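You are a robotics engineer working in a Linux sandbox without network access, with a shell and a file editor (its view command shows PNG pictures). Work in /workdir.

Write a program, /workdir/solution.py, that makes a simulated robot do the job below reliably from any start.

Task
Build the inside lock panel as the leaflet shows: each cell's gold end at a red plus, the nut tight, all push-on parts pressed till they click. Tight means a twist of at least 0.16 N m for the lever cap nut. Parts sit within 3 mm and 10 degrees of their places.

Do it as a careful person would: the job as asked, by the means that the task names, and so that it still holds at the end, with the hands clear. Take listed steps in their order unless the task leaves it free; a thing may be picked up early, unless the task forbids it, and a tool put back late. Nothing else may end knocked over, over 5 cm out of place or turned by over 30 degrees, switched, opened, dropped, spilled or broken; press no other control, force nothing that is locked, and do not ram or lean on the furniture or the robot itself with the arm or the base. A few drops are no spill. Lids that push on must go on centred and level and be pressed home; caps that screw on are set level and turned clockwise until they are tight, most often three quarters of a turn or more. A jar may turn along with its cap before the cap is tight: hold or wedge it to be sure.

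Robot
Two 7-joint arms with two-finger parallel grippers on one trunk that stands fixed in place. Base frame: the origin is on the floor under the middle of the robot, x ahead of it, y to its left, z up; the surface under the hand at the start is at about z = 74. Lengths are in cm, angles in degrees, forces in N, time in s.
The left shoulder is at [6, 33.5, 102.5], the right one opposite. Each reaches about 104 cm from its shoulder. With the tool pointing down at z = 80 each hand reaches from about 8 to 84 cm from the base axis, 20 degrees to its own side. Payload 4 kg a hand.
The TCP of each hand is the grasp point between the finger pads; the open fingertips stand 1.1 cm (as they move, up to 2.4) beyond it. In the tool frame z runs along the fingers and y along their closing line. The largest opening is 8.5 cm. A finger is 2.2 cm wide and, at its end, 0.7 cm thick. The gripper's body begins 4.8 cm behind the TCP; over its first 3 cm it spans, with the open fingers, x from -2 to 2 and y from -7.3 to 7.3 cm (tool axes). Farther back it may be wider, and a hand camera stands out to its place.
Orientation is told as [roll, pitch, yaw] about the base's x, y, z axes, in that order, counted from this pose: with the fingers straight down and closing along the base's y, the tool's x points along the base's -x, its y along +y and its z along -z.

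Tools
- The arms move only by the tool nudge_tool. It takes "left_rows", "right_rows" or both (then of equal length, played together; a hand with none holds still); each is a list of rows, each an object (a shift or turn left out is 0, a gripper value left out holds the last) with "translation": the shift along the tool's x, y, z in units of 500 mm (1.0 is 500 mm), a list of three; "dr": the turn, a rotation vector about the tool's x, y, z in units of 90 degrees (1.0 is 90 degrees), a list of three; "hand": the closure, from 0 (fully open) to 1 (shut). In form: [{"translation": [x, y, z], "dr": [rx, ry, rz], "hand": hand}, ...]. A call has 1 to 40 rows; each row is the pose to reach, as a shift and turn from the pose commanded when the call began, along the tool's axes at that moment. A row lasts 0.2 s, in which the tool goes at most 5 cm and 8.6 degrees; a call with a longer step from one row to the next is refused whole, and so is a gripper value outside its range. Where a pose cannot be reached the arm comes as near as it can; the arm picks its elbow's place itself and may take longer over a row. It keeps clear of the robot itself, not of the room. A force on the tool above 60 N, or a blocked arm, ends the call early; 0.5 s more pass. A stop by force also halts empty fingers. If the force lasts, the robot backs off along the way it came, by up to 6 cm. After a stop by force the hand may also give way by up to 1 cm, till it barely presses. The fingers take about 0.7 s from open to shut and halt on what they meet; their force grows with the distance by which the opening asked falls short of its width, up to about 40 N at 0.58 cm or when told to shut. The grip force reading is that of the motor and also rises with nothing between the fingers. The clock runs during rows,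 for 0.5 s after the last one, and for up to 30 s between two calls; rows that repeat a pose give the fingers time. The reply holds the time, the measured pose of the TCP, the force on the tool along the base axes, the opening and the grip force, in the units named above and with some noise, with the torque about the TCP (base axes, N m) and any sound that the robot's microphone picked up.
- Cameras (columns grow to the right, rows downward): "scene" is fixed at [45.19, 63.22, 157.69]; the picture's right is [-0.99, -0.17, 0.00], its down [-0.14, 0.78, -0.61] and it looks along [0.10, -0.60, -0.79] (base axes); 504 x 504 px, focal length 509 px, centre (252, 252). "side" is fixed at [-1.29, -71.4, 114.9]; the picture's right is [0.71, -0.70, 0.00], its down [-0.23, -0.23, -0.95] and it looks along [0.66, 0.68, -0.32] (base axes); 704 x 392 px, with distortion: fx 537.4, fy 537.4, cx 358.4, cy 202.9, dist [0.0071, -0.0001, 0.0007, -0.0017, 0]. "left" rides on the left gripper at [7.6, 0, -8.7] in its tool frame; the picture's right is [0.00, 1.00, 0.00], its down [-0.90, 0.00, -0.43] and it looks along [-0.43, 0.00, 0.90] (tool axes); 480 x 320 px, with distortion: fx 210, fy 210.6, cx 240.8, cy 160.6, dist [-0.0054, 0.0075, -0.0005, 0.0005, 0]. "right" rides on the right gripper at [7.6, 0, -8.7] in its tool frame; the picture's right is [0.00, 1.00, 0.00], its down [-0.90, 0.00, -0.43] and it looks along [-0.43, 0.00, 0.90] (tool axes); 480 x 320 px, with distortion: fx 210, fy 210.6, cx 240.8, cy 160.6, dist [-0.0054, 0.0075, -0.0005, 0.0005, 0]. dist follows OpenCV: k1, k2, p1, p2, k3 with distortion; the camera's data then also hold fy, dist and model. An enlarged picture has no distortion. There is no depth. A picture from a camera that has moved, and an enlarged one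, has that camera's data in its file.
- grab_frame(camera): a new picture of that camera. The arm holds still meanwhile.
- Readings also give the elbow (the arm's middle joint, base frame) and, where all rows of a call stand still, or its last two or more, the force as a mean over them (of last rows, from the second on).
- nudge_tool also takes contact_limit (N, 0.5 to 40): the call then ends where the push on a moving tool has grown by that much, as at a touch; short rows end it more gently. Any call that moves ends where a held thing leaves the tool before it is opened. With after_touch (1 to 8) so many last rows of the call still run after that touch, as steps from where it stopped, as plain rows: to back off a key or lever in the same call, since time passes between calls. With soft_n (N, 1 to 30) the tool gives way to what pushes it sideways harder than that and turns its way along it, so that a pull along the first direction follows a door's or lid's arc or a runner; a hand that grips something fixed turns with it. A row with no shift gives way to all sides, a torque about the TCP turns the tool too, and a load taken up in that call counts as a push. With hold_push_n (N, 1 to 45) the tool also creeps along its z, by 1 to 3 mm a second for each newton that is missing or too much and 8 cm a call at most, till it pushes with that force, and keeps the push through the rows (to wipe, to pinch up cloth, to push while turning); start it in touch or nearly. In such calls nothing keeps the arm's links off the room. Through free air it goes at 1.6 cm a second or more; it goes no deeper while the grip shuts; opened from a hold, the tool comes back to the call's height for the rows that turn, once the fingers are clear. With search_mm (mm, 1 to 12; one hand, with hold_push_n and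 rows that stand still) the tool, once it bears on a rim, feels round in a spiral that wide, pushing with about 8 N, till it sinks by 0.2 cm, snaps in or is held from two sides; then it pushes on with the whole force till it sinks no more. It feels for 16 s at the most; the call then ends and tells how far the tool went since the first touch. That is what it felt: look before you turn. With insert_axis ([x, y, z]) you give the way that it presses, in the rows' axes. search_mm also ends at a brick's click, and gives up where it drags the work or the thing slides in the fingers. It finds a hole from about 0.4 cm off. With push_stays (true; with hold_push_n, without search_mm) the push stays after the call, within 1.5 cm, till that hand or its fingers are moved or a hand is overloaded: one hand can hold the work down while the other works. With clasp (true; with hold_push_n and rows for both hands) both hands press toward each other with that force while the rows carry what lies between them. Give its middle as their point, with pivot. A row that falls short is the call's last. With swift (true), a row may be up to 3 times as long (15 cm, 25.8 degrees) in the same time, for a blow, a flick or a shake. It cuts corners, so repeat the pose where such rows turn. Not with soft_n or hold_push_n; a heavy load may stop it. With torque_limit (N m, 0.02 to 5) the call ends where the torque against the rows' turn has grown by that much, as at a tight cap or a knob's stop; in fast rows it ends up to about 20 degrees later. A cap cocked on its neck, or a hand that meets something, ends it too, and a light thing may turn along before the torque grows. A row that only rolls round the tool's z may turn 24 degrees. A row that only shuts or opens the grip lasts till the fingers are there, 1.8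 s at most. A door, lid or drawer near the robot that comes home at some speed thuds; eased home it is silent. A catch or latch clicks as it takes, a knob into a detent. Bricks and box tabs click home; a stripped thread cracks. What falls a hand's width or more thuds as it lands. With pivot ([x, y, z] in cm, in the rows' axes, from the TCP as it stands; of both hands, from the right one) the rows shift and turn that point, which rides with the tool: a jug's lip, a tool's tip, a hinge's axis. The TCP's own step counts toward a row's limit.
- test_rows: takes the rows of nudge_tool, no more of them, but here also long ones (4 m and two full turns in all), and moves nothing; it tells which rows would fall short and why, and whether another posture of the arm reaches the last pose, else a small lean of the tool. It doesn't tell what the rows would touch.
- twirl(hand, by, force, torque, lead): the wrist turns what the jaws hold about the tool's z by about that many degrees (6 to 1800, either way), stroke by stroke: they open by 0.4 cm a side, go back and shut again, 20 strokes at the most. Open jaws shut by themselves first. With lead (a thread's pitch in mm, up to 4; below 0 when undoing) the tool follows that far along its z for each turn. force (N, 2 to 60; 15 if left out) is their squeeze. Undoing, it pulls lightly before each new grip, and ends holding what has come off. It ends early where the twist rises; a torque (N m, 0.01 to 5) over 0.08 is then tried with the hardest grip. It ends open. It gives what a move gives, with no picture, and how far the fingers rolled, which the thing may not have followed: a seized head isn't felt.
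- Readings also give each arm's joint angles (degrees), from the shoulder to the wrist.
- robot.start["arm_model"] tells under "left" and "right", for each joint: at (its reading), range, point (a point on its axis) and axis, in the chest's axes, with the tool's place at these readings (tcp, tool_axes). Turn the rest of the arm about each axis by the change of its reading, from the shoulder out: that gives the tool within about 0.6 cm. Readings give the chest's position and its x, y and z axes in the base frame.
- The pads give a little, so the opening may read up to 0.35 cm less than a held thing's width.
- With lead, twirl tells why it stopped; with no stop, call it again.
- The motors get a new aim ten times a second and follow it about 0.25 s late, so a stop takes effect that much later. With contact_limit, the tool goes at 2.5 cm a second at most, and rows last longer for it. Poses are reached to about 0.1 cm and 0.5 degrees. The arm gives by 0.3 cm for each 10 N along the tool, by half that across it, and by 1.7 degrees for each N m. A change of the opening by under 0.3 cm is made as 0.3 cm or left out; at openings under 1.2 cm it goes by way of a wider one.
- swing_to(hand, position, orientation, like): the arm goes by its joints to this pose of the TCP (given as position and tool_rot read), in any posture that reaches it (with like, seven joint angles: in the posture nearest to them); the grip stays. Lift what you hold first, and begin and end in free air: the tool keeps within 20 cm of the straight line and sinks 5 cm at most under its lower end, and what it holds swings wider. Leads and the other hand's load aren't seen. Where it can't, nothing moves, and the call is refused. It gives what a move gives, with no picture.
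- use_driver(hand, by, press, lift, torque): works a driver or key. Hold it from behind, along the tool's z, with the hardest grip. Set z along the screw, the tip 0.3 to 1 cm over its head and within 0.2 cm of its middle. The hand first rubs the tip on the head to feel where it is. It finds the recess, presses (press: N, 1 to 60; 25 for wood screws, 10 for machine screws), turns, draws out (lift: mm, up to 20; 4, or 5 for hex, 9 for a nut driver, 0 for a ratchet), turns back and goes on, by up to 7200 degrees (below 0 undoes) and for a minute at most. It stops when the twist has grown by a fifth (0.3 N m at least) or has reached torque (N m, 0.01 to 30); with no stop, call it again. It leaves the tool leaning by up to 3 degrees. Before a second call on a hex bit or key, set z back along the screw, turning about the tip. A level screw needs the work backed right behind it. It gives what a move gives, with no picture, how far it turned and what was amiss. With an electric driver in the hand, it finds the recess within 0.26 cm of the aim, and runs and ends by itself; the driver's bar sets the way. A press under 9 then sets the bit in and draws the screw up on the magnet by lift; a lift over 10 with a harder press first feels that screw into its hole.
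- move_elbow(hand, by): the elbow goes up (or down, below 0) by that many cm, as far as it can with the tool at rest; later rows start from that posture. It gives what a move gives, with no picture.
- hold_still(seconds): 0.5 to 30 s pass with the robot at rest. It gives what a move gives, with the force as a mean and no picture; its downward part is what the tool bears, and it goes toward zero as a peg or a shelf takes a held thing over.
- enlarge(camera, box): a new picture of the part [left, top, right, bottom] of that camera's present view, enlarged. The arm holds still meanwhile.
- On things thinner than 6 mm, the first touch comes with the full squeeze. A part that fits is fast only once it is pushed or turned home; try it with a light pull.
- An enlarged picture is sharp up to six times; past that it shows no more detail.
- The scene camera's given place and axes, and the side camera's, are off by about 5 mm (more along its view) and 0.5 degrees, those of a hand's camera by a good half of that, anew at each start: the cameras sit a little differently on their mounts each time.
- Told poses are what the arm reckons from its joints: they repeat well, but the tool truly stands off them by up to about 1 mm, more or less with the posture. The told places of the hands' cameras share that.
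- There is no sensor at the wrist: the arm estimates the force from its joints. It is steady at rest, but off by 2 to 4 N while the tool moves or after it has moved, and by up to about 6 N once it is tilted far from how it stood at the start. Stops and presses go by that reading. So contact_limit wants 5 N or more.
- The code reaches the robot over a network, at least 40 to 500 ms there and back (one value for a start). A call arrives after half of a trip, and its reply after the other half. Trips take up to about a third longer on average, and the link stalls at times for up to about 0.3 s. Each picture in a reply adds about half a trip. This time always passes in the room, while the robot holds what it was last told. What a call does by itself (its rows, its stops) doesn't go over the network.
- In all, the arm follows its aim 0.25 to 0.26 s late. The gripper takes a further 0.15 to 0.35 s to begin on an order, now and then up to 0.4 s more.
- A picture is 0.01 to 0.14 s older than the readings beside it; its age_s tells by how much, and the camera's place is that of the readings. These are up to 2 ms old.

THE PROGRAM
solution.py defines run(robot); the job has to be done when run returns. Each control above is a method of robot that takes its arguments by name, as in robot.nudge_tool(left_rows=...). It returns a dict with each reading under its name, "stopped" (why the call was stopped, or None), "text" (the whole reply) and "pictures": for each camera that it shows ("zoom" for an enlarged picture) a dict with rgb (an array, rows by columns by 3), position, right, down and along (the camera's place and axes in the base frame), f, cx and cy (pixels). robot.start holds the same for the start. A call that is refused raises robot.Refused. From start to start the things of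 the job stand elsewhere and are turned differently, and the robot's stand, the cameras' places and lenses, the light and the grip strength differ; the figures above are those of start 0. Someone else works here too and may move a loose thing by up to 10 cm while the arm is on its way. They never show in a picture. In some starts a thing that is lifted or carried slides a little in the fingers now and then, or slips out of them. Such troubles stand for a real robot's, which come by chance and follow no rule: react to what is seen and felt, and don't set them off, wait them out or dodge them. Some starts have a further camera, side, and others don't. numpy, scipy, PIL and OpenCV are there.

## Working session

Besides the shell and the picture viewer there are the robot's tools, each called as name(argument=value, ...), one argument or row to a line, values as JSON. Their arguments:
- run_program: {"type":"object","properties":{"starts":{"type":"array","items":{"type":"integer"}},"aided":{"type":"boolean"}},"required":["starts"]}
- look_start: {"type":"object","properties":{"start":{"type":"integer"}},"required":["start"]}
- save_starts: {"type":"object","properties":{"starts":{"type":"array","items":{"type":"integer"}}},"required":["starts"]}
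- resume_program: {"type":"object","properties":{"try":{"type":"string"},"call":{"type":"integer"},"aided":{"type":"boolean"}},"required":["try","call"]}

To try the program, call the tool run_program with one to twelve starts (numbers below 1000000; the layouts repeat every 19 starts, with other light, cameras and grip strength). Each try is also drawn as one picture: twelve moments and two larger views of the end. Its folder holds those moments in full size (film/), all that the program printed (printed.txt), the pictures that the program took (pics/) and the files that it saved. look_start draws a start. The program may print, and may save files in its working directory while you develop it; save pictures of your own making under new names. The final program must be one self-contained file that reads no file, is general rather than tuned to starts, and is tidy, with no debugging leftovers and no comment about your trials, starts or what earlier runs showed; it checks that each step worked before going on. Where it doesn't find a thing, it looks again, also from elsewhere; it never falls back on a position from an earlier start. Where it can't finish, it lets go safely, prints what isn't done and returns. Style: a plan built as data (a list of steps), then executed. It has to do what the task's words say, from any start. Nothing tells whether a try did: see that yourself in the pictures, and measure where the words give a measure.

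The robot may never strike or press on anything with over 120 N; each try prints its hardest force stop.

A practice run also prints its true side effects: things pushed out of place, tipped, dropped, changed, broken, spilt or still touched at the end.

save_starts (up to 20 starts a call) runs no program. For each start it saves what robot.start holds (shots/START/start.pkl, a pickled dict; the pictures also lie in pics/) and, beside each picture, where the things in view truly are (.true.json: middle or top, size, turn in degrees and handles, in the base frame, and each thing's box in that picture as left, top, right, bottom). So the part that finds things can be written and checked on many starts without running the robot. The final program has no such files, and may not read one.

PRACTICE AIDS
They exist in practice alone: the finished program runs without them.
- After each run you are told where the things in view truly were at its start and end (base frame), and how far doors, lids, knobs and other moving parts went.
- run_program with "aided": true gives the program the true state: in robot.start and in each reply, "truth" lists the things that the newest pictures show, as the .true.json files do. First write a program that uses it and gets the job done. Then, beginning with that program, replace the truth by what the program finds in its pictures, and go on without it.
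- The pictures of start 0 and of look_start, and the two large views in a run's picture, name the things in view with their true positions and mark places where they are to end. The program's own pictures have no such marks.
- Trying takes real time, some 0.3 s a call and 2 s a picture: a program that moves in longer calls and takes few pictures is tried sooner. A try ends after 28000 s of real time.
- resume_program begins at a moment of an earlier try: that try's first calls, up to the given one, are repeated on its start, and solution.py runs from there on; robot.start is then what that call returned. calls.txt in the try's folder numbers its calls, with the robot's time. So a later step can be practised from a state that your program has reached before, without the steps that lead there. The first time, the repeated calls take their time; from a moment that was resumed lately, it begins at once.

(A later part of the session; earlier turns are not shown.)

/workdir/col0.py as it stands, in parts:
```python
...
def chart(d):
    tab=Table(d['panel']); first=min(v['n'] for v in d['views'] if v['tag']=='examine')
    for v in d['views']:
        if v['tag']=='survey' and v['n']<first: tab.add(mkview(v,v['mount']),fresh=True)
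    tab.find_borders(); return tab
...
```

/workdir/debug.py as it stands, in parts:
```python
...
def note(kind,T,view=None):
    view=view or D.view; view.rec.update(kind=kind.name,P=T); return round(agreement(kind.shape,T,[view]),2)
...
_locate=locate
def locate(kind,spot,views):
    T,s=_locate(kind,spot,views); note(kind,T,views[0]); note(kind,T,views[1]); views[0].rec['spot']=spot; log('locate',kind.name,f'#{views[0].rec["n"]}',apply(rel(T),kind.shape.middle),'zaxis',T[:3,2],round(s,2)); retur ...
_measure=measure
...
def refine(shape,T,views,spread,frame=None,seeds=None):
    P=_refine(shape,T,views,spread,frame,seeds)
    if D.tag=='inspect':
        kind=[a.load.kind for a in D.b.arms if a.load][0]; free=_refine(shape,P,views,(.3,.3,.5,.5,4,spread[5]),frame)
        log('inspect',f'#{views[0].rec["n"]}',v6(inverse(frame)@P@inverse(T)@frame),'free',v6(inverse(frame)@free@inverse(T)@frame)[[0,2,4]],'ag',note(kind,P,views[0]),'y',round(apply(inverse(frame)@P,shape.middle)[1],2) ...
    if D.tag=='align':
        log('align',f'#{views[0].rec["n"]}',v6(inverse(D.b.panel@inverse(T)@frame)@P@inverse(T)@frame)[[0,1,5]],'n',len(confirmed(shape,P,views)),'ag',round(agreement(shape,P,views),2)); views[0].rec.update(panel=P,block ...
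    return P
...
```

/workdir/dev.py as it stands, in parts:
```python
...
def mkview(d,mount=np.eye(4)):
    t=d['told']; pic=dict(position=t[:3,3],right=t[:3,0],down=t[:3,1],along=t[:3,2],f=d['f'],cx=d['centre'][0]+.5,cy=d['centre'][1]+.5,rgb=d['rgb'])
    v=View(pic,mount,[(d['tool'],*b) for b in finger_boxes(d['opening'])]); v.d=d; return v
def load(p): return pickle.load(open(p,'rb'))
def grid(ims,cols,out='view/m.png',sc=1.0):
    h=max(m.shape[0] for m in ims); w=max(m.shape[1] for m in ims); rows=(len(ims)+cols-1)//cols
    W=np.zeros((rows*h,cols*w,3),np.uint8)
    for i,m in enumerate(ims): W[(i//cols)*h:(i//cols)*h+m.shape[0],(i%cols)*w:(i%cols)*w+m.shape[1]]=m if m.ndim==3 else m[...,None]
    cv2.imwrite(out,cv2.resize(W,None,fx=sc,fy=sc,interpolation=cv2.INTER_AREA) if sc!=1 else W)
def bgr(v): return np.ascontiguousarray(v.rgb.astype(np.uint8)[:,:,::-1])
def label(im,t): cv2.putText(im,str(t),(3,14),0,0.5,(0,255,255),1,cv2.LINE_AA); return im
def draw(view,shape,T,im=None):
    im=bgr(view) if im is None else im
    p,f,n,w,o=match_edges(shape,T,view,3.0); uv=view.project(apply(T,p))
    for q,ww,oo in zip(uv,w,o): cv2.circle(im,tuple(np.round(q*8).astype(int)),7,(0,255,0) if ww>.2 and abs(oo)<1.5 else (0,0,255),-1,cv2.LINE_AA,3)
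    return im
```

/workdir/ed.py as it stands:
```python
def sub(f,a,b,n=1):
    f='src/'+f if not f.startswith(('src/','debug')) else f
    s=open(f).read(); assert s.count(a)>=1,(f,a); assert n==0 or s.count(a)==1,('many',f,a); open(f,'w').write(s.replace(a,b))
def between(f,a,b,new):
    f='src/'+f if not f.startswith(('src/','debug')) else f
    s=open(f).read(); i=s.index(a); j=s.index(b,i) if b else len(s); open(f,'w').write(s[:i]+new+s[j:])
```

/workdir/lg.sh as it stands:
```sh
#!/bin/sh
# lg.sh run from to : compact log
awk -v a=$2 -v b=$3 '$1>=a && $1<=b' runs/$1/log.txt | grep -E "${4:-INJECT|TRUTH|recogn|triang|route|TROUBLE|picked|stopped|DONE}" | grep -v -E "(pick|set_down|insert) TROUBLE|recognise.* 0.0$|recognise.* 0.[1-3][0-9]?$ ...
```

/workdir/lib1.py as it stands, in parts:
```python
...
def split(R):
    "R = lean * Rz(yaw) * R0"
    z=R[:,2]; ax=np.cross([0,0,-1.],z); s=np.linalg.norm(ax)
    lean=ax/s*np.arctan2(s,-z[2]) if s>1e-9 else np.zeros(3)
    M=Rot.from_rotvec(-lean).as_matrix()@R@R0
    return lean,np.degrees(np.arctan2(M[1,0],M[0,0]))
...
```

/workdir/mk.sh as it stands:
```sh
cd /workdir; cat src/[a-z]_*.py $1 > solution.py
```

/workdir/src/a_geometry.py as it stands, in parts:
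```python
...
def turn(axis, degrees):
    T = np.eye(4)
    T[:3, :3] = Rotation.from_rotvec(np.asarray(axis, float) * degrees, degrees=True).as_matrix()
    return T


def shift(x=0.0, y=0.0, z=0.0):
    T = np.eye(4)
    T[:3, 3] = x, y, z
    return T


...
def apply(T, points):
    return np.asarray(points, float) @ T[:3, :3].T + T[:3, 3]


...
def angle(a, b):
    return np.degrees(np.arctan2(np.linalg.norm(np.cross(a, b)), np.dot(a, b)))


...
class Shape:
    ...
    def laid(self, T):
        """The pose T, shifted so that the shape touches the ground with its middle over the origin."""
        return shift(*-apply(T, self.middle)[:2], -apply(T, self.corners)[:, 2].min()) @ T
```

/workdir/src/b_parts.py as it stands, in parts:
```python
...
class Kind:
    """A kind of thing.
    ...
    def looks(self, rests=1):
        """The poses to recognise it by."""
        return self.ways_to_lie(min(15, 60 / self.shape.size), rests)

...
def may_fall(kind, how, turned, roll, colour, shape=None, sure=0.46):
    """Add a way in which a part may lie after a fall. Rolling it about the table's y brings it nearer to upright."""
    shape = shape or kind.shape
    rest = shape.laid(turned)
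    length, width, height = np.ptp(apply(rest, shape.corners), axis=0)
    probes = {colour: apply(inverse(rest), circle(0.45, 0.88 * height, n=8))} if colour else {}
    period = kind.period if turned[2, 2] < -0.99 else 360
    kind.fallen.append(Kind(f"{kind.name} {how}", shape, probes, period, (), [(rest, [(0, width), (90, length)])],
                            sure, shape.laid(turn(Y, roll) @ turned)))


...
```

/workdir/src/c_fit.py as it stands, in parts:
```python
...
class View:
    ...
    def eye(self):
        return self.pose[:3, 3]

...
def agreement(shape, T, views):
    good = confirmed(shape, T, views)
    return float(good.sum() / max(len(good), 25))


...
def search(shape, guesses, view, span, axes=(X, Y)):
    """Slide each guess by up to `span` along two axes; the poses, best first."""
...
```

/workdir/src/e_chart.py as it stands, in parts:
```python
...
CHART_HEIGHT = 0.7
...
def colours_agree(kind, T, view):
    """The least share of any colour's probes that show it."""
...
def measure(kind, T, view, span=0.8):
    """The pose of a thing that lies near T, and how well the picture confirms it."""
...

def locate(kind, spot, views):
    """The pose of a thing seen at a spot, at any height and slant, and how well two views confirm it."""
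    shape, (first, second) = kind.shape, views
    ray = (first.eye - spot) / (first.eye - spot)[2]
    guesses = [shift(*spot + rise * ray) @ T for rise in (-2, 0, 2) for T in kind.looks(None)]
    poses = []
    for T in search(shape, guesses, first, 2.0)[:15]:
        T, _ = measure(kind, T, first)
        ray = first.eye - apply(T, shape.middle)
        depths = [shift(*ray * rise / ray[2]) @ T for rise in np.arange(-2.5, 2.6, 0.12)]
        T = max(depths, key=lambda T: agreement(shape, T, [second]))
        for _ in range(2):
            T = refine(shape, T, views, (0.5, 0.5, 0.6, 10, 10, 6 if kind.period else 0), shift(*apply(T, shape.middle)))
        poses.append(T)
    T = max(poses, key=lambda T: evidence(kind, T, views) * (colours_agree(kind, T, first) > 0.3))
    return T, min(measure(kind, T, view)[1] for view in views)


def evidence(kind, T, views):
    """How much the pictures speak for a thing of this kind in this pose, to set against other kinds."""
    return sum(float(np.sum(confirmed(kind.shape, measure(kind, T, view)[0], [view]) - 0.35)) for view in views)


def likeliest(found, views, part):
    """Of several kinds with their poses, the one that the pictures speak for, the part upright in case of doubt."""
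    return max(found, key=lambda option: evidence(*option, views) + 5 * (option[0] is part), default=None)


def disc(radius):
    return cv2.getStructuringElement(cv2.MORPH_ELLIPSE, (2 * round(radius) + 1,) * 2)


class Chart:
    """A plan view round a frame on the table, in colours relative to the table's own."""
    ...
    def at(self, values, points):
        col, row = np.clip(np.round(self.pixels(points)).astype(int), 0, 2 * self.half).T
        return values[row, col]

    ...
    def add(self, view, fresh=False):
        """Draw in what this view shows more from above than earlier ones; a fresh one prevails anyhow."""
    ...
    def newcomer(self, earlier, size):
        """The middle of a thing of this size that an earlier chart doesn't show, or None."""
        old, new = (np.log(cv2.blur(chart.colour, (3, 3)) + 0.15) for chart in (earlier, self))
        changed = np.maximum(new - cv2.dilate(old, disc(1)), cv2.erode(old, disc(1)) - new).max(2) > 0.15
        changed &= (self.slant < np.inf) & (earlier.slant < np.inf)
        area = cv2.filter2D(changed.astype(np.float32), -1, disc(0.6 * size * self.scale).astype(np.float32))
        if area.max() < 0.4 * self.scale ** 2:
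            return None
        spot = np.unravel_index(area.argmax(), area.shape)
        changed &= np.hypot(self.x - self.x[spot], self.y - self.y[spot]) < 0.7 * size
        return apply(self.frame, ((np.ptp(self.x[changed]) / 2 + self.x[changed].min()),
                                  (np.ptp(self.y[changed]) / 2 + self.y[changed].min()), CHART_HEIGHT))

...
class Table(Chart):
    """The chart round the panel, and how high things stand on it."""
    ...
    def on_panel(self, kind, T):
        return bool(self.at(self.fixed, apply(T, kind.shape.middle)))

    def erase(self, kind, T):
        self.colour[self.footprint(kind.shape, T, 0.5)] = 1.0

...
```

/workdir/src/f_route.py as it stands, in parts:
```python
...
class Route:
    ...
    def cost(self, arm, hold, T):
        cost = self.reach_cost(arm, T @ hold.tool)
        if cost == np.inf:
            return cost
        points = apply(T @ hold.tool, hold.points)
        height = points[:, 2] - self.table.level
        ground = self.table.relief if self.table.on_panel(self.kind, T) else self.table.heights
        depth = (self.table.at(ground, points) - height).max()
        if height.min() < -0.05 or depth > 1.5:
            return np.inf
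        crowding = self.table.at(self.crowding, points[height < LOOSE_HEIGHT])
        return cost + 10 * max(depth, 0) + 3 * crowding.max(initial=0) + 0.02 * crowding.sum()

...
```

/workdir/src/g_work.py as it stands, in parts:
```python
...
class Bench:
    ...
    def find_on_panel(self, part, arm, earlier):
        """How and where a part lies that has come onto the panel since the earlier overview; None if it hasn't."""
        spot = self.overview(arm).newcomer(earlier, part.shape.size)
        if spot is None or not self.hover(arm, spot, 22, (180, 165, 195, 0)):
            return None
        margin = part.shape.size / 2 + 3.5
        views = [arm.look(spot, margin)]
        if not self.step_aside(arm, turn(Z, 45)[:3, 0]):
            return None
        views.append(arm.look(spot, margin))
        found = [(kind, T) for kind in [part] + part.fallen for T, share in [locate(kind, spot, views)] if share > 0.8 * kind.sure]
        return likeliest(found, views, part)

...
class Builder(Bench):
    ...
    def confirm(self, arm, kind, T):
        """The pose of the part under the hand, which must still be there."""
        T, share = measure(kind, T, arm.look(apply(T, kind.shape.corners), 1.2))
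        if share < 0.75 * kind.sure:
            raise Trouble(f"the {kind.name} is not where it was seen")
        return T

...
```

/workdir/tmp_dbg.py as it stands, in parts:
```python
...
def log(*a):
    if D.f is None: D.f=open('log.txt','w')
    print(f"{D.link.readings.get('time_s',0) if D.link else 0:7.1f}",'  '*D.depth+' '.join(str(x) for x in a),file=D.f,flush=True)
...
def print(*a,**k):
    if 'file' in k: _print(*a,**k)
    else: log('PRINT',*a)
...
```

View /workdir/view/m.png

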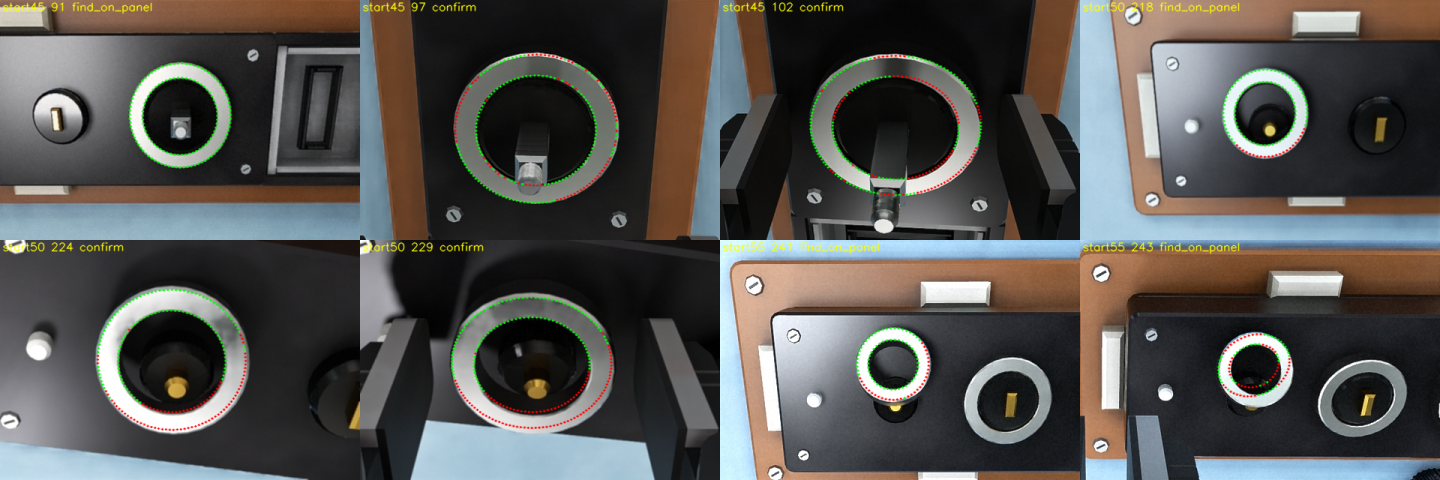

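```bash
cd /workdir && G="INJECT|TRUTH|locate|confirm|recogn|triang|route|PRINT|picked|stopped|DONE"; ./lg.sh 033_start45 846 1000 "$G" | grep -v "confirm TROUBLE"; echo; ./lg.sh 033_start55 760 900 "$G"| grep -v "confirm TROUBLE"; awk '$1>=846 && $1<=1000' runs/033_start45/log.txt | grep " w " | cut -c1-120
```

```text
 846.2 INJECT DROP turn piece [-2.62 0.64 0.] 4.6
 850.2 TRUTH [-10.03 11.33 0.87] tilt 122 seat [0. 6.8 4.3]
 850.2 PRINT Trouble: injected drop.
 860.6 locate turn piece #498 [ 0.88 -11.89 1.46] zaxis [0.03 -0. 1.] 0.53
 860.6 locate turn piece on its side #498 [ 4.69 -11.9 1.48] zaxis [ 0.89 0.01 -0.46] 0.56
 860.6 locate turn piece on its end #498 [ 1.82 -10.65 5.07] zaxis [ 0.01 -1. -0.01] 0.42
 860.6 route right w 0.85 tilt 2 cost 8.27 to [0. 6.8 4.3] last True
 885.5 confirm #504 [-0.43 0.31 0.] 0.35
 885.5 PRINT Trouble: the turn piece is not where it was seen.
 909.7 rec turn piece #513 [-10.04 11.23 0.01] 0.44
 909.7 rec turn piece on its side #513 [-10.25 10.7 1.5] 0.81
 909.7 rec turn piece on its end #513 [-10.35 10.61 1.38] 0.5
 912.0 tri [-10.25 10.71 1.5] 0.59
 912.0 tri [-9.48 12.4 1.38] 0.34
 912.0 route left w 2.6488963476056533 tilt 0 cost 0.03 to [14.17 13.93 1.5] last False
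 917.4 confirm #518 [0.02 -0.06 0.] 0.69
 923.2 confirm #523 [0.03 0.06 0.] 0.51
 924.8 PRINT Trouble: the fingers did not close on the turn piece on its side.
 935.4 locate turn piece #532 [ 0.17 -5.04 0.26] zaxis [-0.04 0.06 1.] 0.57
 935.4 locate turn piece on its side #532 [ 1.65 -4.47 3.88] zaxis [-0.09 -0.89 -0.45] 0.54
 935.4 locate turn piece on its end #532 [ 2.27 -4.88 6.69] zaxis [0.05 1. 0.02] 0.38
 935.4 PRINT Trouble: no hand can take the turn piece where it lies.
 948.7 rec turn piece #538 [-9.96 11.69 0.01] 0.54
 948.7 rec turn piece on its side #538 [-10.22 11.15 1.5] 0.84
 948.7 rec turn piece on its end #538 [-10.89 12.74 1.38] 0.45
 951.2 tri [-10.21 11.15 1.5] 0.64
 951.2 route right w 2.6488963476056533 tilt 0 cost 0.11 to [-13.43 19.9 1.5] last False
 971.3 confirm #544 [-0.05 -0.04 0.] 0.66
 977.0 confirm #549 [-0.01 0.01 0.] 0.63
 978.7 PRINT Trouble: the fingers did not close on the turn piece on its side.

 760.6 INJECT DROP lens [-1.69 -1.1 0.] 5.4
 765.1 TRUTH [ 2.39 13.85 4.24] tilt 90 seat [ 0. 15.1 3.5]
 765.1 PRINT Trouble: injected drop.
 785.5 locate lens #433 [ 2.38 13.91 3.85] zaxis [-0.03 0.03 1.] 0.37
 785.5 locate lens on its side #433 [ 2.35 13.87 4.15] zaxis [-0.99 0.08 0.07] 0.57
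 785.5 locate lens upside down #433 [ 2.35 13.75 4.81] zaxis [-0.07 0.01 -1.] 0.28
 785.5 route right w 1.38 tilt 51 cost 1.64 to [13.23 -2.45 0.18] last True
 799.1 confirm #439 [-0.13 0.01 0.] 0.85
 804.9 #443 nudge r {'contact_limit': 7} tip [ 0.63 14.12 4.64] F [1.4, 1.0, -0.5] w 2.44 ['stopped in row 8 (
 804.9 confirm #444 [-0.29 0.12 0.] 0.82
 804.9 PRINT Trouble: the fingers did not get round the lens on its side.
 833.7 locate lens #455 [ 2.31 13.77 4.39] zaxis [0.02 0.01 1.] 0.39
 833.7 locate lens on its side #455 [ 2.22 13.89 4.27] zaxis [-0.99 0.13 -0.03] 0.78
 833.7 locate lens upside down #455 [ 2.28 13.88 4.07] zaxis [0. 0.05 -1.] 0.33
 833.7 route right w 1.38 tilt 57 cost 1.88 to [-15.22 -19.05 0.17] last True
 845.8 confirm #461 [-0.02 0.05 0.] 0.99
 851.9 #465 nudge r {'contact_limit': 7} tip [ 0.46 14.51 4.24] F [1.4, 0.8, -2.4] w 2.44 ['stopped in row 9 (
 851.9 confirm #466 [0.02 0.01 0.] 0.77
 851.9 PRINT Trouble: the fingers did not get round the lens on its side.
 887.0 locate lens #477 [ 2.19 13.81 4.98] zaxis [-0.06 -0.06 1.] 0.3
 887.0 locate lens on its side #477 [ 2.17 13.88 4.07] zaxis [-0.99 0.12 0.05] 0.62
 887.0 locate lens upside down #477 [ 2.15 13.8 4.58] zaxis [-0.06 0. -1.] 0.38
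 887.0 route right w 1.38 tilt 32 cost 1.52 to [-15.28 -18.99 0.49] last True
 895.6 confirm #482 [-0.03 -0.01 0.] 0.8
  846.2   #485 nudge l {'contact_limit': 12} tip [-2.65  7.47  9.8 ] F [-2.7, -1.1, 2.6] w 0.88 
  860.6   route right w 0.85 fits True tilt 2 cost 8.27 to [0.  6.8 4.3 0.  0.  0. ] last True cpu 0.1
  870.3     #501 nudge r {} tip [-21.92 -52.14  27.6 ] F [0.3, 0.7, 0.0] w 2.01 
  912.0   route left w 2.6488963476056533 fits False tilt 0 cost 0.03 to [  14.17   13.93    1.5  -121.95    0.21   -0.1
  916.0     #516 nudge l {} tip [-11.82  20.18  12.7 ] F [-3.2, -1.2, 1.1] w 3.81 
  923.2     #522 nudge l {'contact_limit': 7} tip [-10.02  11.44   0.3 ] F [-2.3, 0.2, 2.4] w 3.81 
  924.8     #524 nudge l {} tip [-10.01  11.41   0.2 ] F [-2.5, -0.8, 3.0] w 2.07 
  951.2   route right w 2.6488963476056533 fits False tilt 0 cost 0.11 to [ -13.43   19.9     1.5  -121.95    0.21   -0.
  954.9     #541 nudge r {} tip [-21.94 -52.17  27.69] F [1.8, 1.6, 0.3] w 3.81 
  977.0     #548 nudge r {'contact_limit': 7} tip [-10.11  11.95   0.32] F [0.6, 1.5, 1.1] w 3.81 
  978.7     #550 nudge r {} tip [-10.09  11.99   0.36] F [0.9, 2.0, 2.5] w 2.07 
```

```bash
cd /workdir && awk '$1>=799 && $1<=1000' runs/033_start55/log.txt | grep -E "stopped|PRINT|route|picked" | cut -c1-330; grep -h "newcomer" runs/033_start45/log.txt | tail -22 | tr '\n' ';' | sed -E 's/ +/ /g'
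```

```text
  804.9     #443 nudge r {'contact_limit': 7} tip [ 0.63 14.12  4.64] F [1.4, 1.0, -0.5] w 2.44 ['stopped in row 8 (right hand)']
  804.9   PRINT Trouble: the fingers did not get round the lamp lens on its side.
  833.7   route right w 1.38 fits False tilt 57 cost 1.88 to [-15.22 -19.05   0.17   3.95 -14.66  29.85] last True cpu 1.9
  851.9     #465 nudge r {'contact_limit': 7} tip [ 0.46 14.51  4.24] F [1.4, 0.8, -2.4] w 2.44 ['stopped in row 9 (right hand)']
  851.9   PRINT Trouble: the fingers did not get round the lamp lens on its side.
  887.0   route right w 1.38 fits False tilt 32 cost 1.52 to [-15.28 -18.99   0.49   7.87 -13.61  59.67] last True cpu 1.9
  903.2   PRINT Trouble: the fingers did not close on the lamp lens on its side.
  937.1   route left w 1.38 fits False tilt 53 cost 1.05 to [ 12.36 -11.54   0.17  19.61  -5.27 148.91] last True cpu 0.3
  962.6   PRINT Trouble: the lamp lens on its side is not where it was seen.
  989.0   route right w 1.38 fits False tilt 52 cost 1.58 to [  12.98   -2.58    0.18  -19.59   -5.23 -148.86] last True cpu 0.3
 176.0 newcomer #89 [-0.19 1.06 3.5 ]; 216.1 newcomer #110 [-0.19 1.06 3.5 ]; 308.9 newcomer #174 [0.93 3.76 3.5 ]; 404.5 newcomer #240 [-0.16 11.5 3.49]; 529.0 newcomer #308 [-3.54 11.74 3.49]; 742.9 newcomer #421 None; 857.2 newcomer #496 [ 3.6 -10.98 3.51]; 905.7 newcomer #511 None; 932.4 newcomer #530 [ 3.64 -5.61 3.5 ]; 944.8 newcomer #536 None; 1001.2 newcomer #558 None; 1048.2 newcomer #580 None; 1075.5 newcomer #599 [ 3.6 -10.42 3.51]; 1132.3 newcomer #614 [ 3.54 -10.42 3.51]; 1236.7 newcomer #664 [-2.9 5.99 3.5 ]; 1353.1 newcomer #730 [-2.89 5.31 3.5 ]; 1509.4 newcomer #831 None; 1618.7 newcomer #893 None;
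```

```bash
cd /workdir && cat > nc.py <<'EOF'
from dev import *
def charts(run):
    d=load(f'runs/{run}/data.pkl'); out=[]
    for v in d['views']:
        if v['tag']=='overview':
            c=Chart(d['panel']@shift(z=3.5-CHART_HEIGHT),(6,19),8); c.add(mkview(v,v['mount'])); out.append((v,c))
    return out
if __name__=='__main__':
    ims=[]
    for arg in sys.argv[1:]:
        run,sel=arg.split(':'); lo,hi=map(int,sel.split('-'))
        for v,c in charts(run):
            if lo<=v['n']<=hi: ims.append(label(np.ascontiguousarray((np.minimum(c.colour,2)*127).astype(np.uint8)[:,:,::-1]),v['n']))
    grid(ims,12,sc=1.3)
EOF
./py nc.py 033_start45:440-700
```

```text
(no output)
```

View /workdir/view/m.png

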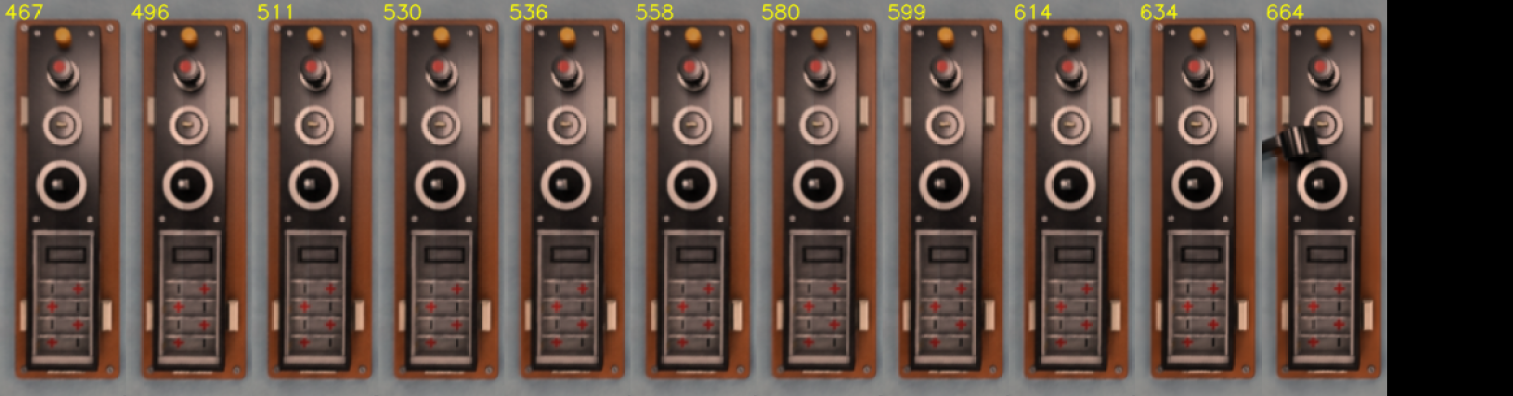

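```bash
cd /workdir && cat > nc2.py <<'EOF'
from nc import *
import re
K={k.name:k for k in list(globals().values()) if isinstance(k,Kind)}
pairs=[]
for run in sorted(sum((glob.glob(f'runs/{r}_*') for r in sys.argv[1:]),[])):
    run=run[5:]; d=load(f'runs/{run}/data.pkl'); L=open(f'runs/{run}/log.txt').read().split('\n')
    ns={}; kind=None
    for l in L:
        m=re.search(r'FIND (.*) #',l)
        if m: kind=m[1]
        m=re.search(r'newcomer #(\d+)',l)
        if m: ns[int(m[1])]=kind
    for v,c in charts(run):
        if v['n'] not in ns: ref=c; continue
        k=K[ns[v['n']]]; ts=[np.array(t['centre'])-d['panel'][:3,3] for t in v['truth'] if t['name'].endswith(k.name)]
        on=[t for t in ts if abs(t[0])<5.6 and abs(t[1])<19.1 and t[2]>0]
        pairs.append((run,v['n'],k,ref,c,on))
def area(earlier,self,size,r,thr,op,fl):
    old, new = (np.log(cv2.blur(chart.colour, (3, 3)) + fl) for chart in (earlier, self))
    changed = np.maximum(new - cv2.dilate(old, disc(r)), cv2.erode(old, disc(r)) - new).max(2) > thr
    changed &= (self.slant < np.inf) & (earlier.slant < np.inf)
    if op: changed=cv2.morphologyEx(changed.astype(np.uint8),cv2.MORPH_OPEN,np.ones((op,op),np.uint8))
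    return cv2.filter2D(changed.astype(np.float32), -1, disc(0.6 * size * self.scale).astype(np.float32)).max()/64
for par in [(1,.15,0,.15),(2,.15,0,.15),(1,.15,3,.15),(1,.15,2,.15),(2,.1,2,.15),(1,.12,3,.1)]:
    a=[(area(ref,c,k.shape.size,*par),bool(on),k.name[-6:],run[-2:],n) for run,n,k,ref,c,on in pairs]
    print(par,'\n  true',[(round(float(x[0]),2),x[2]) for x in sorted(x for x in a if x[1])[:6]],'\n  false',[(round(float(x[0]),2),*x[2:]) for x in sorted(x for x in a if not x[1])[::-1] if x[2]!=' lever'][:5])
EOF
./py nc2.py 033
```

```text
(1, 0.15, 0, 0.15) 
  true [(2.28, 'p lens'), (2.53, 'p lens'), (2.56, 'p lens'), (2.56, 'p lens'), (2.58, 'p lens'), (2.59, 'p lens')] 
  false [(16.81, 'm ring', '50', 154), (16.56, 'm ring', '50', 88), (0.75, ' piece', '45', 496), (0.53, ' piece', '45', 614), (0.45, ' piece', '45', 530)]
(2, 0.15, 0, 0.15) 
  true [(2.17, 'p lens'), (2.44, 'p lens'), (2.44, 'p lens'), (2.47, 'p lens'), (2.48, 'p lens'), (2.5, 'p lens')] 
  false [(15.33, 'm ring', '50', 154), (13.95, 'm ring', '50', 88), (0.23, 'button', '50', 492), (0.23, 'button', '45', 421), (0.19, 'button', '50', 697)]
(1, 0.15, 3, 0.15) 
  true [(2.28, 'p lens'), (2.53, 'p lens'), (2.56, 'p lens'), (2.56, 'p lens'), (2.56, 'p lens'), (2.58, 'p lens')] 
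  false [(15.61, 'm ring', '50', 154), (15.53, 'm ring', '50', 88), (0.42, ' piece', '45', 530), (0.0, 'button', '50', 750), (0.0, 'button', '50', 726)]
(1, 0.15, 2, 0.15) 
  true [(2.28, 'p lens'), (2.53, 'p lens'), (2.56, 'p lens'), (2.56, 'p lens'), (2.58, 'p lens'), (2.59, 'p lens')] 
  false [(17.62, 'm ring', '50', 154), (17.5, 'm ring', '50', 88), (0.66, ' piece', '45', 496), (0.42, ' piece', '45', 530), (0.28, 'ap nut', '45', 831)]
(2, 0.1, 2, 0.15) 
  true [(2.25, 'p lens'), (2.55, 'p lens'), (2.55, 'p lens'), (2.55, 'p lens'), (2.58, 'p lens'), (2.58, 'p lens')] 
  false [(18.95, 'm ring', '50', 154), (18.8, 'm ring', '50', 88), (1.23, 'button', '50', 492), (0.62, ' piece', '45', 496), (0.59, 'button', '40', 456)]
(1, 0.12, 3, 0.1) 
  true [(2.38, 'p lens'), (2.56, 'p lens'), (2.56, 'p lens'), (2.59, 'p lens'), (2.61, 'p lens'), (2.62, 'p lens')] 
  false [(18.52, 'm ring', '50', 154), (18.45, 'm ring', '50', 88), (1.44, 'button', '50', 492), (0.7, 'ap nut', '40', 941), (0.66, 'ap nut', '45', 831)]
```

```bash
cd /workdir && ./py - <<'EOF'
from ed import *
between('e_chart.py','def locate(','def evidence(','''def locate(kind, spot, views, table):
    """The pose of a thing seen at a spot on the panel, at any height and slant, and how well two views confirm it."""
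    shape, (first, second) = kind.shape, views
    ray = (first.eye - spot) / (first.eye - spot)[2]
    slants = [turn(turn(Z, yaw)[:3, 0], 28) for yaw in range(0, 360, 60)]
    options = []
    for leans, trust in (([np.eye(4)], 1.0), (slants, 0.85)):
        guesses = [shift(*spot + rise * ray) @ lean @ T for rise in (-2, 0, 2) for lean in leans for T in kind.looks(None)]
        for T in search(shape, guesses, first, 2.0)[:12]:
            T, _ = measure(kind, T, first)
            sight = first.eye - apply(T, shape.middle)
            depths = [shift(*sight * rise / sight[2]) @ T for rise in np.arange(-2.5, 2.6, 0.12)]
            T = max(depths, key=lambda T: agreement(shape, T, [second]) * table.bears(shape, T))
            for _ in range(2):
                T = refine(shape, T, views, (0.5, 0.5, 0.6, 10, 10, 6 if kind.period else 0), shift(*apply(T, shape.middle)))
            if table.bears(shape, T) and colours_agree(kind, T, first) > 0.3:
                options.append((trust * evidence(kind, T, views), T))
    _, T = max(options, key=lambda option: option[0], default=(0, None))
    return T, 0.0 if T is None else min(measure(kind, T, view)[1] for view in views)


''')
sub('e_chart.py','''    def erase(self''','''    def bears(self, shape, T):
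        """Whether a thing in this pose could rest on the panel, neither sunk into it nor floating."""
        corners = apply(T, shape.corners)
        under = self.at(self.relief, np.vstack([corners, corners.mean(0)]))
        return under.min() - 0.6 < corners[:, 2].min() - self.level < under.max() + 1.3

    def erase(self''')
sub('e_chart.py','cv2.dilate(old, disc(1)), cv2.erode(old, disc(1))','cv2.dilate(old, disc(2)), cv2.erode(old, disc(2))')
sub('e_chart.py','area.max() < 0.4 *','area.max() < 0.8 *')
sub('g_work.py','locate(kind, spot, views)]','locate(kind, spot, views, self.table)]')
sub('g_work.py','if share < 0.75 * kind.sure:','if share < (0.55 if self.table.on_panel(kind, T) else 0.75) * kind.sure:')
sub('b_parts.py','''    kind.fallen.append(Kind(f"{kind.name} {how}", shape, probes, period, (), [(rest, [(0, width), (90, length)])],
                            sure, shape.laid(turn(Y, roll) @ turned)))''','''    sides = [(0, width), (90, length)] if np.abs(turned[2]).max() > 0.99 else [(0, width)]
    tipped = shape.laid(turn(Y, roll) @ turned)
    kind.fallen.append(Kind(f"{kind.name} {how}", shape, probes, period, (), [(rest, sides)], sure, tipped))''')
sub('f_route.py','''        ground = self.table.relief if self.table.on_panel(self.kind, T) else self.table.heights
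''','''        ground = self.table.heights
        if self.table.on_panel(self.kind, T):
            ground, cost = self.table.relief, cost + angle((T @ hold.tool)[:3, 2], -Z) / 10
''')
sub('debug.py','''def locate(kind,spot,views):
    T,s=_locate(kind,spot,views); note(kind,T,views[0]); note(kind,T,views[1]); views[0].rec['spot']=spot; log(''','''def locate(kind,spot,views,table):
    T,s=_locate(kind,spot,views,table); views[0].rec['spot']=spot
    if T is None: return T,s
    note(kind,T,views[0]); note(kind,T,views[1]); log(''')
EOF
cat > lo.py <<'EOF'
from dev import *
import re
np.set_printoptions(precision=2,suppress=True)
K={k.name:k for k in list(globals().values()) if isinstance(k,Kind)}
ims=[]; only=[a[1:] for a in sys.argv[1:] if a[0]=='+']
for run in sorted(sum((glob.glob(f'runs/{r}*') for r in sys.argv[1:] if r[0]!='+'),[])):
    d=load(f'{run}/data.pkl'); L=open(f'{run}/log.txt').read().split('\n'); ns={}; fresh=False; done=[]; dn={}
    for l in L:
        m=re.search(r'FIND (.*) #',l)
        if m: kind=m[1]
        if 'INJECT' in l: fresh=True
        m=re.search(r'newcomer #(\d+)',l)
        if m and fresh and 'None' not in l: ns[int(m[1])]=kind
        if m: fresh=False
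    V=d['views']; table=Table(d['panel'])
    for i,v in enumerate(V):
        if v['n'] in ns and v['tag']=='overview' and 'spot' in V[i+1] and (not only or any(o in ns[v['n']] for o in only)):
            part=K[ns[v['n']]]; views=[mkview(x,x['mount']) for x in V[i+1:i+3]]; spot=V[i+1]['spot']; t0=time.process_time()
            res=[(k,*locate(k,spot,views,table)) for k in [part]+part.fallen]
            best=likeliest([(k,T) for k,T,s in res if s>0.8*k.sure],views,part)
            t=min((t for t in V[i+1]['truth'] if t['name'].endswith(part.name)),key=lambda t:np.linalg.norm(np.array(t['centre'])-spot),default=None)
            s=f"{run[-2:]} {V[i+1]['n']:4d} {part.name[-10:]:10s} true {np.array(t['centre'])-d['panel'][:3,3]} t{t['tilt']} |" if t else f"{run[-2:]} {part.name} ?"
            if best:
                k,T=best; mid=apply(T,k.shape.middle) if not k.name.endswith('ring') else apply(T,(0,0,.4))
                s+=f" {k.name[len(part.name):]} err {mid-t['centre']} t{angle(T[:3,2],Z):.0f}"
            print(s,[round(x[2],2) for x in res],f'{time.process_time()-t0:.0f}s',flush=True)
            for w in views: ims.append(label(draw(w,best[0].shape,best[1]) if best else bgr(w),f"{run[-2:]} {V[i+1]['n']}"))
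grid(ims[:36],6,sc=0.55)
EOF
./py lo.py 033
```

```text
40   91  trim ring true [0.08 1.16 3.86] t0 |  err [-0.11  0.06 -0.01] t4 [0.6] 2s
40  158  trim ring true [0.08 6.76 3.86] t0 |  err [-0.17  0.07 -0.08] t4 [0.69] 2s
40  225  trim ring true [-0.02 14.86  3.86] t0 |  err [-0.06  0.02 -0.06] t3 [0.89] 2s
40  294 lamp lens  true [-2.52 13.36  4.16] t139 |  upside down err [-0.    0.05  0.1 ] t141 [0.63, 0.64, 0.83] 8s
40  585 turn piece true [0.18 6.66 5.46] t0 |  err [-0.06  0.1  -0.03] t3 [0.66, 0.5, np.float64(0.36)] 14s
40  666 ddle lever true [-15.32   0.76   1.16] t180 |  err [ 14.24 -10.36   4.14] t28 [0.55] 7s
40  979 er cap nut true [0.18 1.26 7.96] t0 |  err [-0.1   0.01  0.75] t2 [0.66, 0.5, 0.44] 7s
45   91  trim ring true [0.07 1.13 3.87] t0 |  err [-0.05  0.11 -0.04] t4 [0.65] 2s
45  176  trim ring true [1.17 3.43 4.47] t19 |  err [-0.05  0.15 -0.01] t20 [0.85] 2s
45  242  trim ring true [ 0.07 11.43  3.87] t0 |  err [-0.11  0.17  0.02] t1 [0.63] 2s
45  310 lamp lens  true [-3.23 11.33  4.17] t90 |  on its side err [-0.05  0.07 -0.02] t94 [0.45, 0.82, 0.32] 7s
45  498 turn piece true [-10.03  11.33   0.87] t122 |  on its side err [ 14.77 -23.22   0.62] t117 [0.33, 0.56, 0.49] 15s
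45  666 ddle lever true [-5.33  3.73  3.77] t90 | [np.float64(0.3)] 8s
50   90  trim ring true [-6.75  0.5   0.95] t167 | [0.54] 2s
50  218  trim ring true [ 0.75 11.8   4.45] t15 |  err [-0.15 -0.02 -0.3 ] t13 [0.75] 2s
50  348  trim ring true [ 0.15 11.6   3.95] t0 |  err [-0.15 -0.03 -0.09] t5 [0.6] 2s
50  413 lamp lens  true [-2.45 13.4   4.15] t0 |  err [-0.1  -0.04  0.01] t0 [0.95, np.float64(0.5), 0.74] 7s
50 1090 er cap nut true [0.25 1.2  8.05] t0 |  err [-0.17 -0.02  0.61] t1 [0.62, 0.52, 0.46] 7s
55   91  trim ring true [-0.01  1.15  3.94] t0 |  err [-0.04  0.03 -0.13] t3 [0.72] 2s
55  177  trim ring true [-0.01  6.75  3.94] t0 |  err [-0.04  0.05 -0.14] t4 [0.67] 2s
55  241  trim ring true [ 1.69 11.65  4.64] t29 |  err [-0.08  0.04 -0.14] t25 [0.7] 2s
55  433 lamp lens  true [ 2.39 13.85  4.24] t90 |  on its side err [-0.04  0.02 -0.09] t86 [np.float64(0.4), np.float64(0.57), np.float64(0.4)] 7s
55  670 acy button true [-2.11 13.15  4.34] t0 |  err [-0.12  0.06 -0.05] t2 [0.7, 0.46, 0.46] 7s
55  768 turn piece true [0.09 6.75 5.54] t0 |  err [-0.07  0.01 -0.1 ] t1 [0.76, 0.57, 0.45] 15s
55  856 ddle lever true [-7.21  0.55  1.24] t180 |  err [0.43 0.06 0.03] t0 [0.61] 8s
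55  934 er cap nut true [ 0.29 -0.65  5.04] t1 |  err [ 0.01 -0.02  0.87] t25 [0.64, 0.47, 0.38] 8s
```

```bash
cd /workdir && (cat debug.py exp2.py; echo "SUBSET=range(0,6)") > tmp_dbg.py; sh mk.sh tmp_dbg.py
```

```text
(no output)
```

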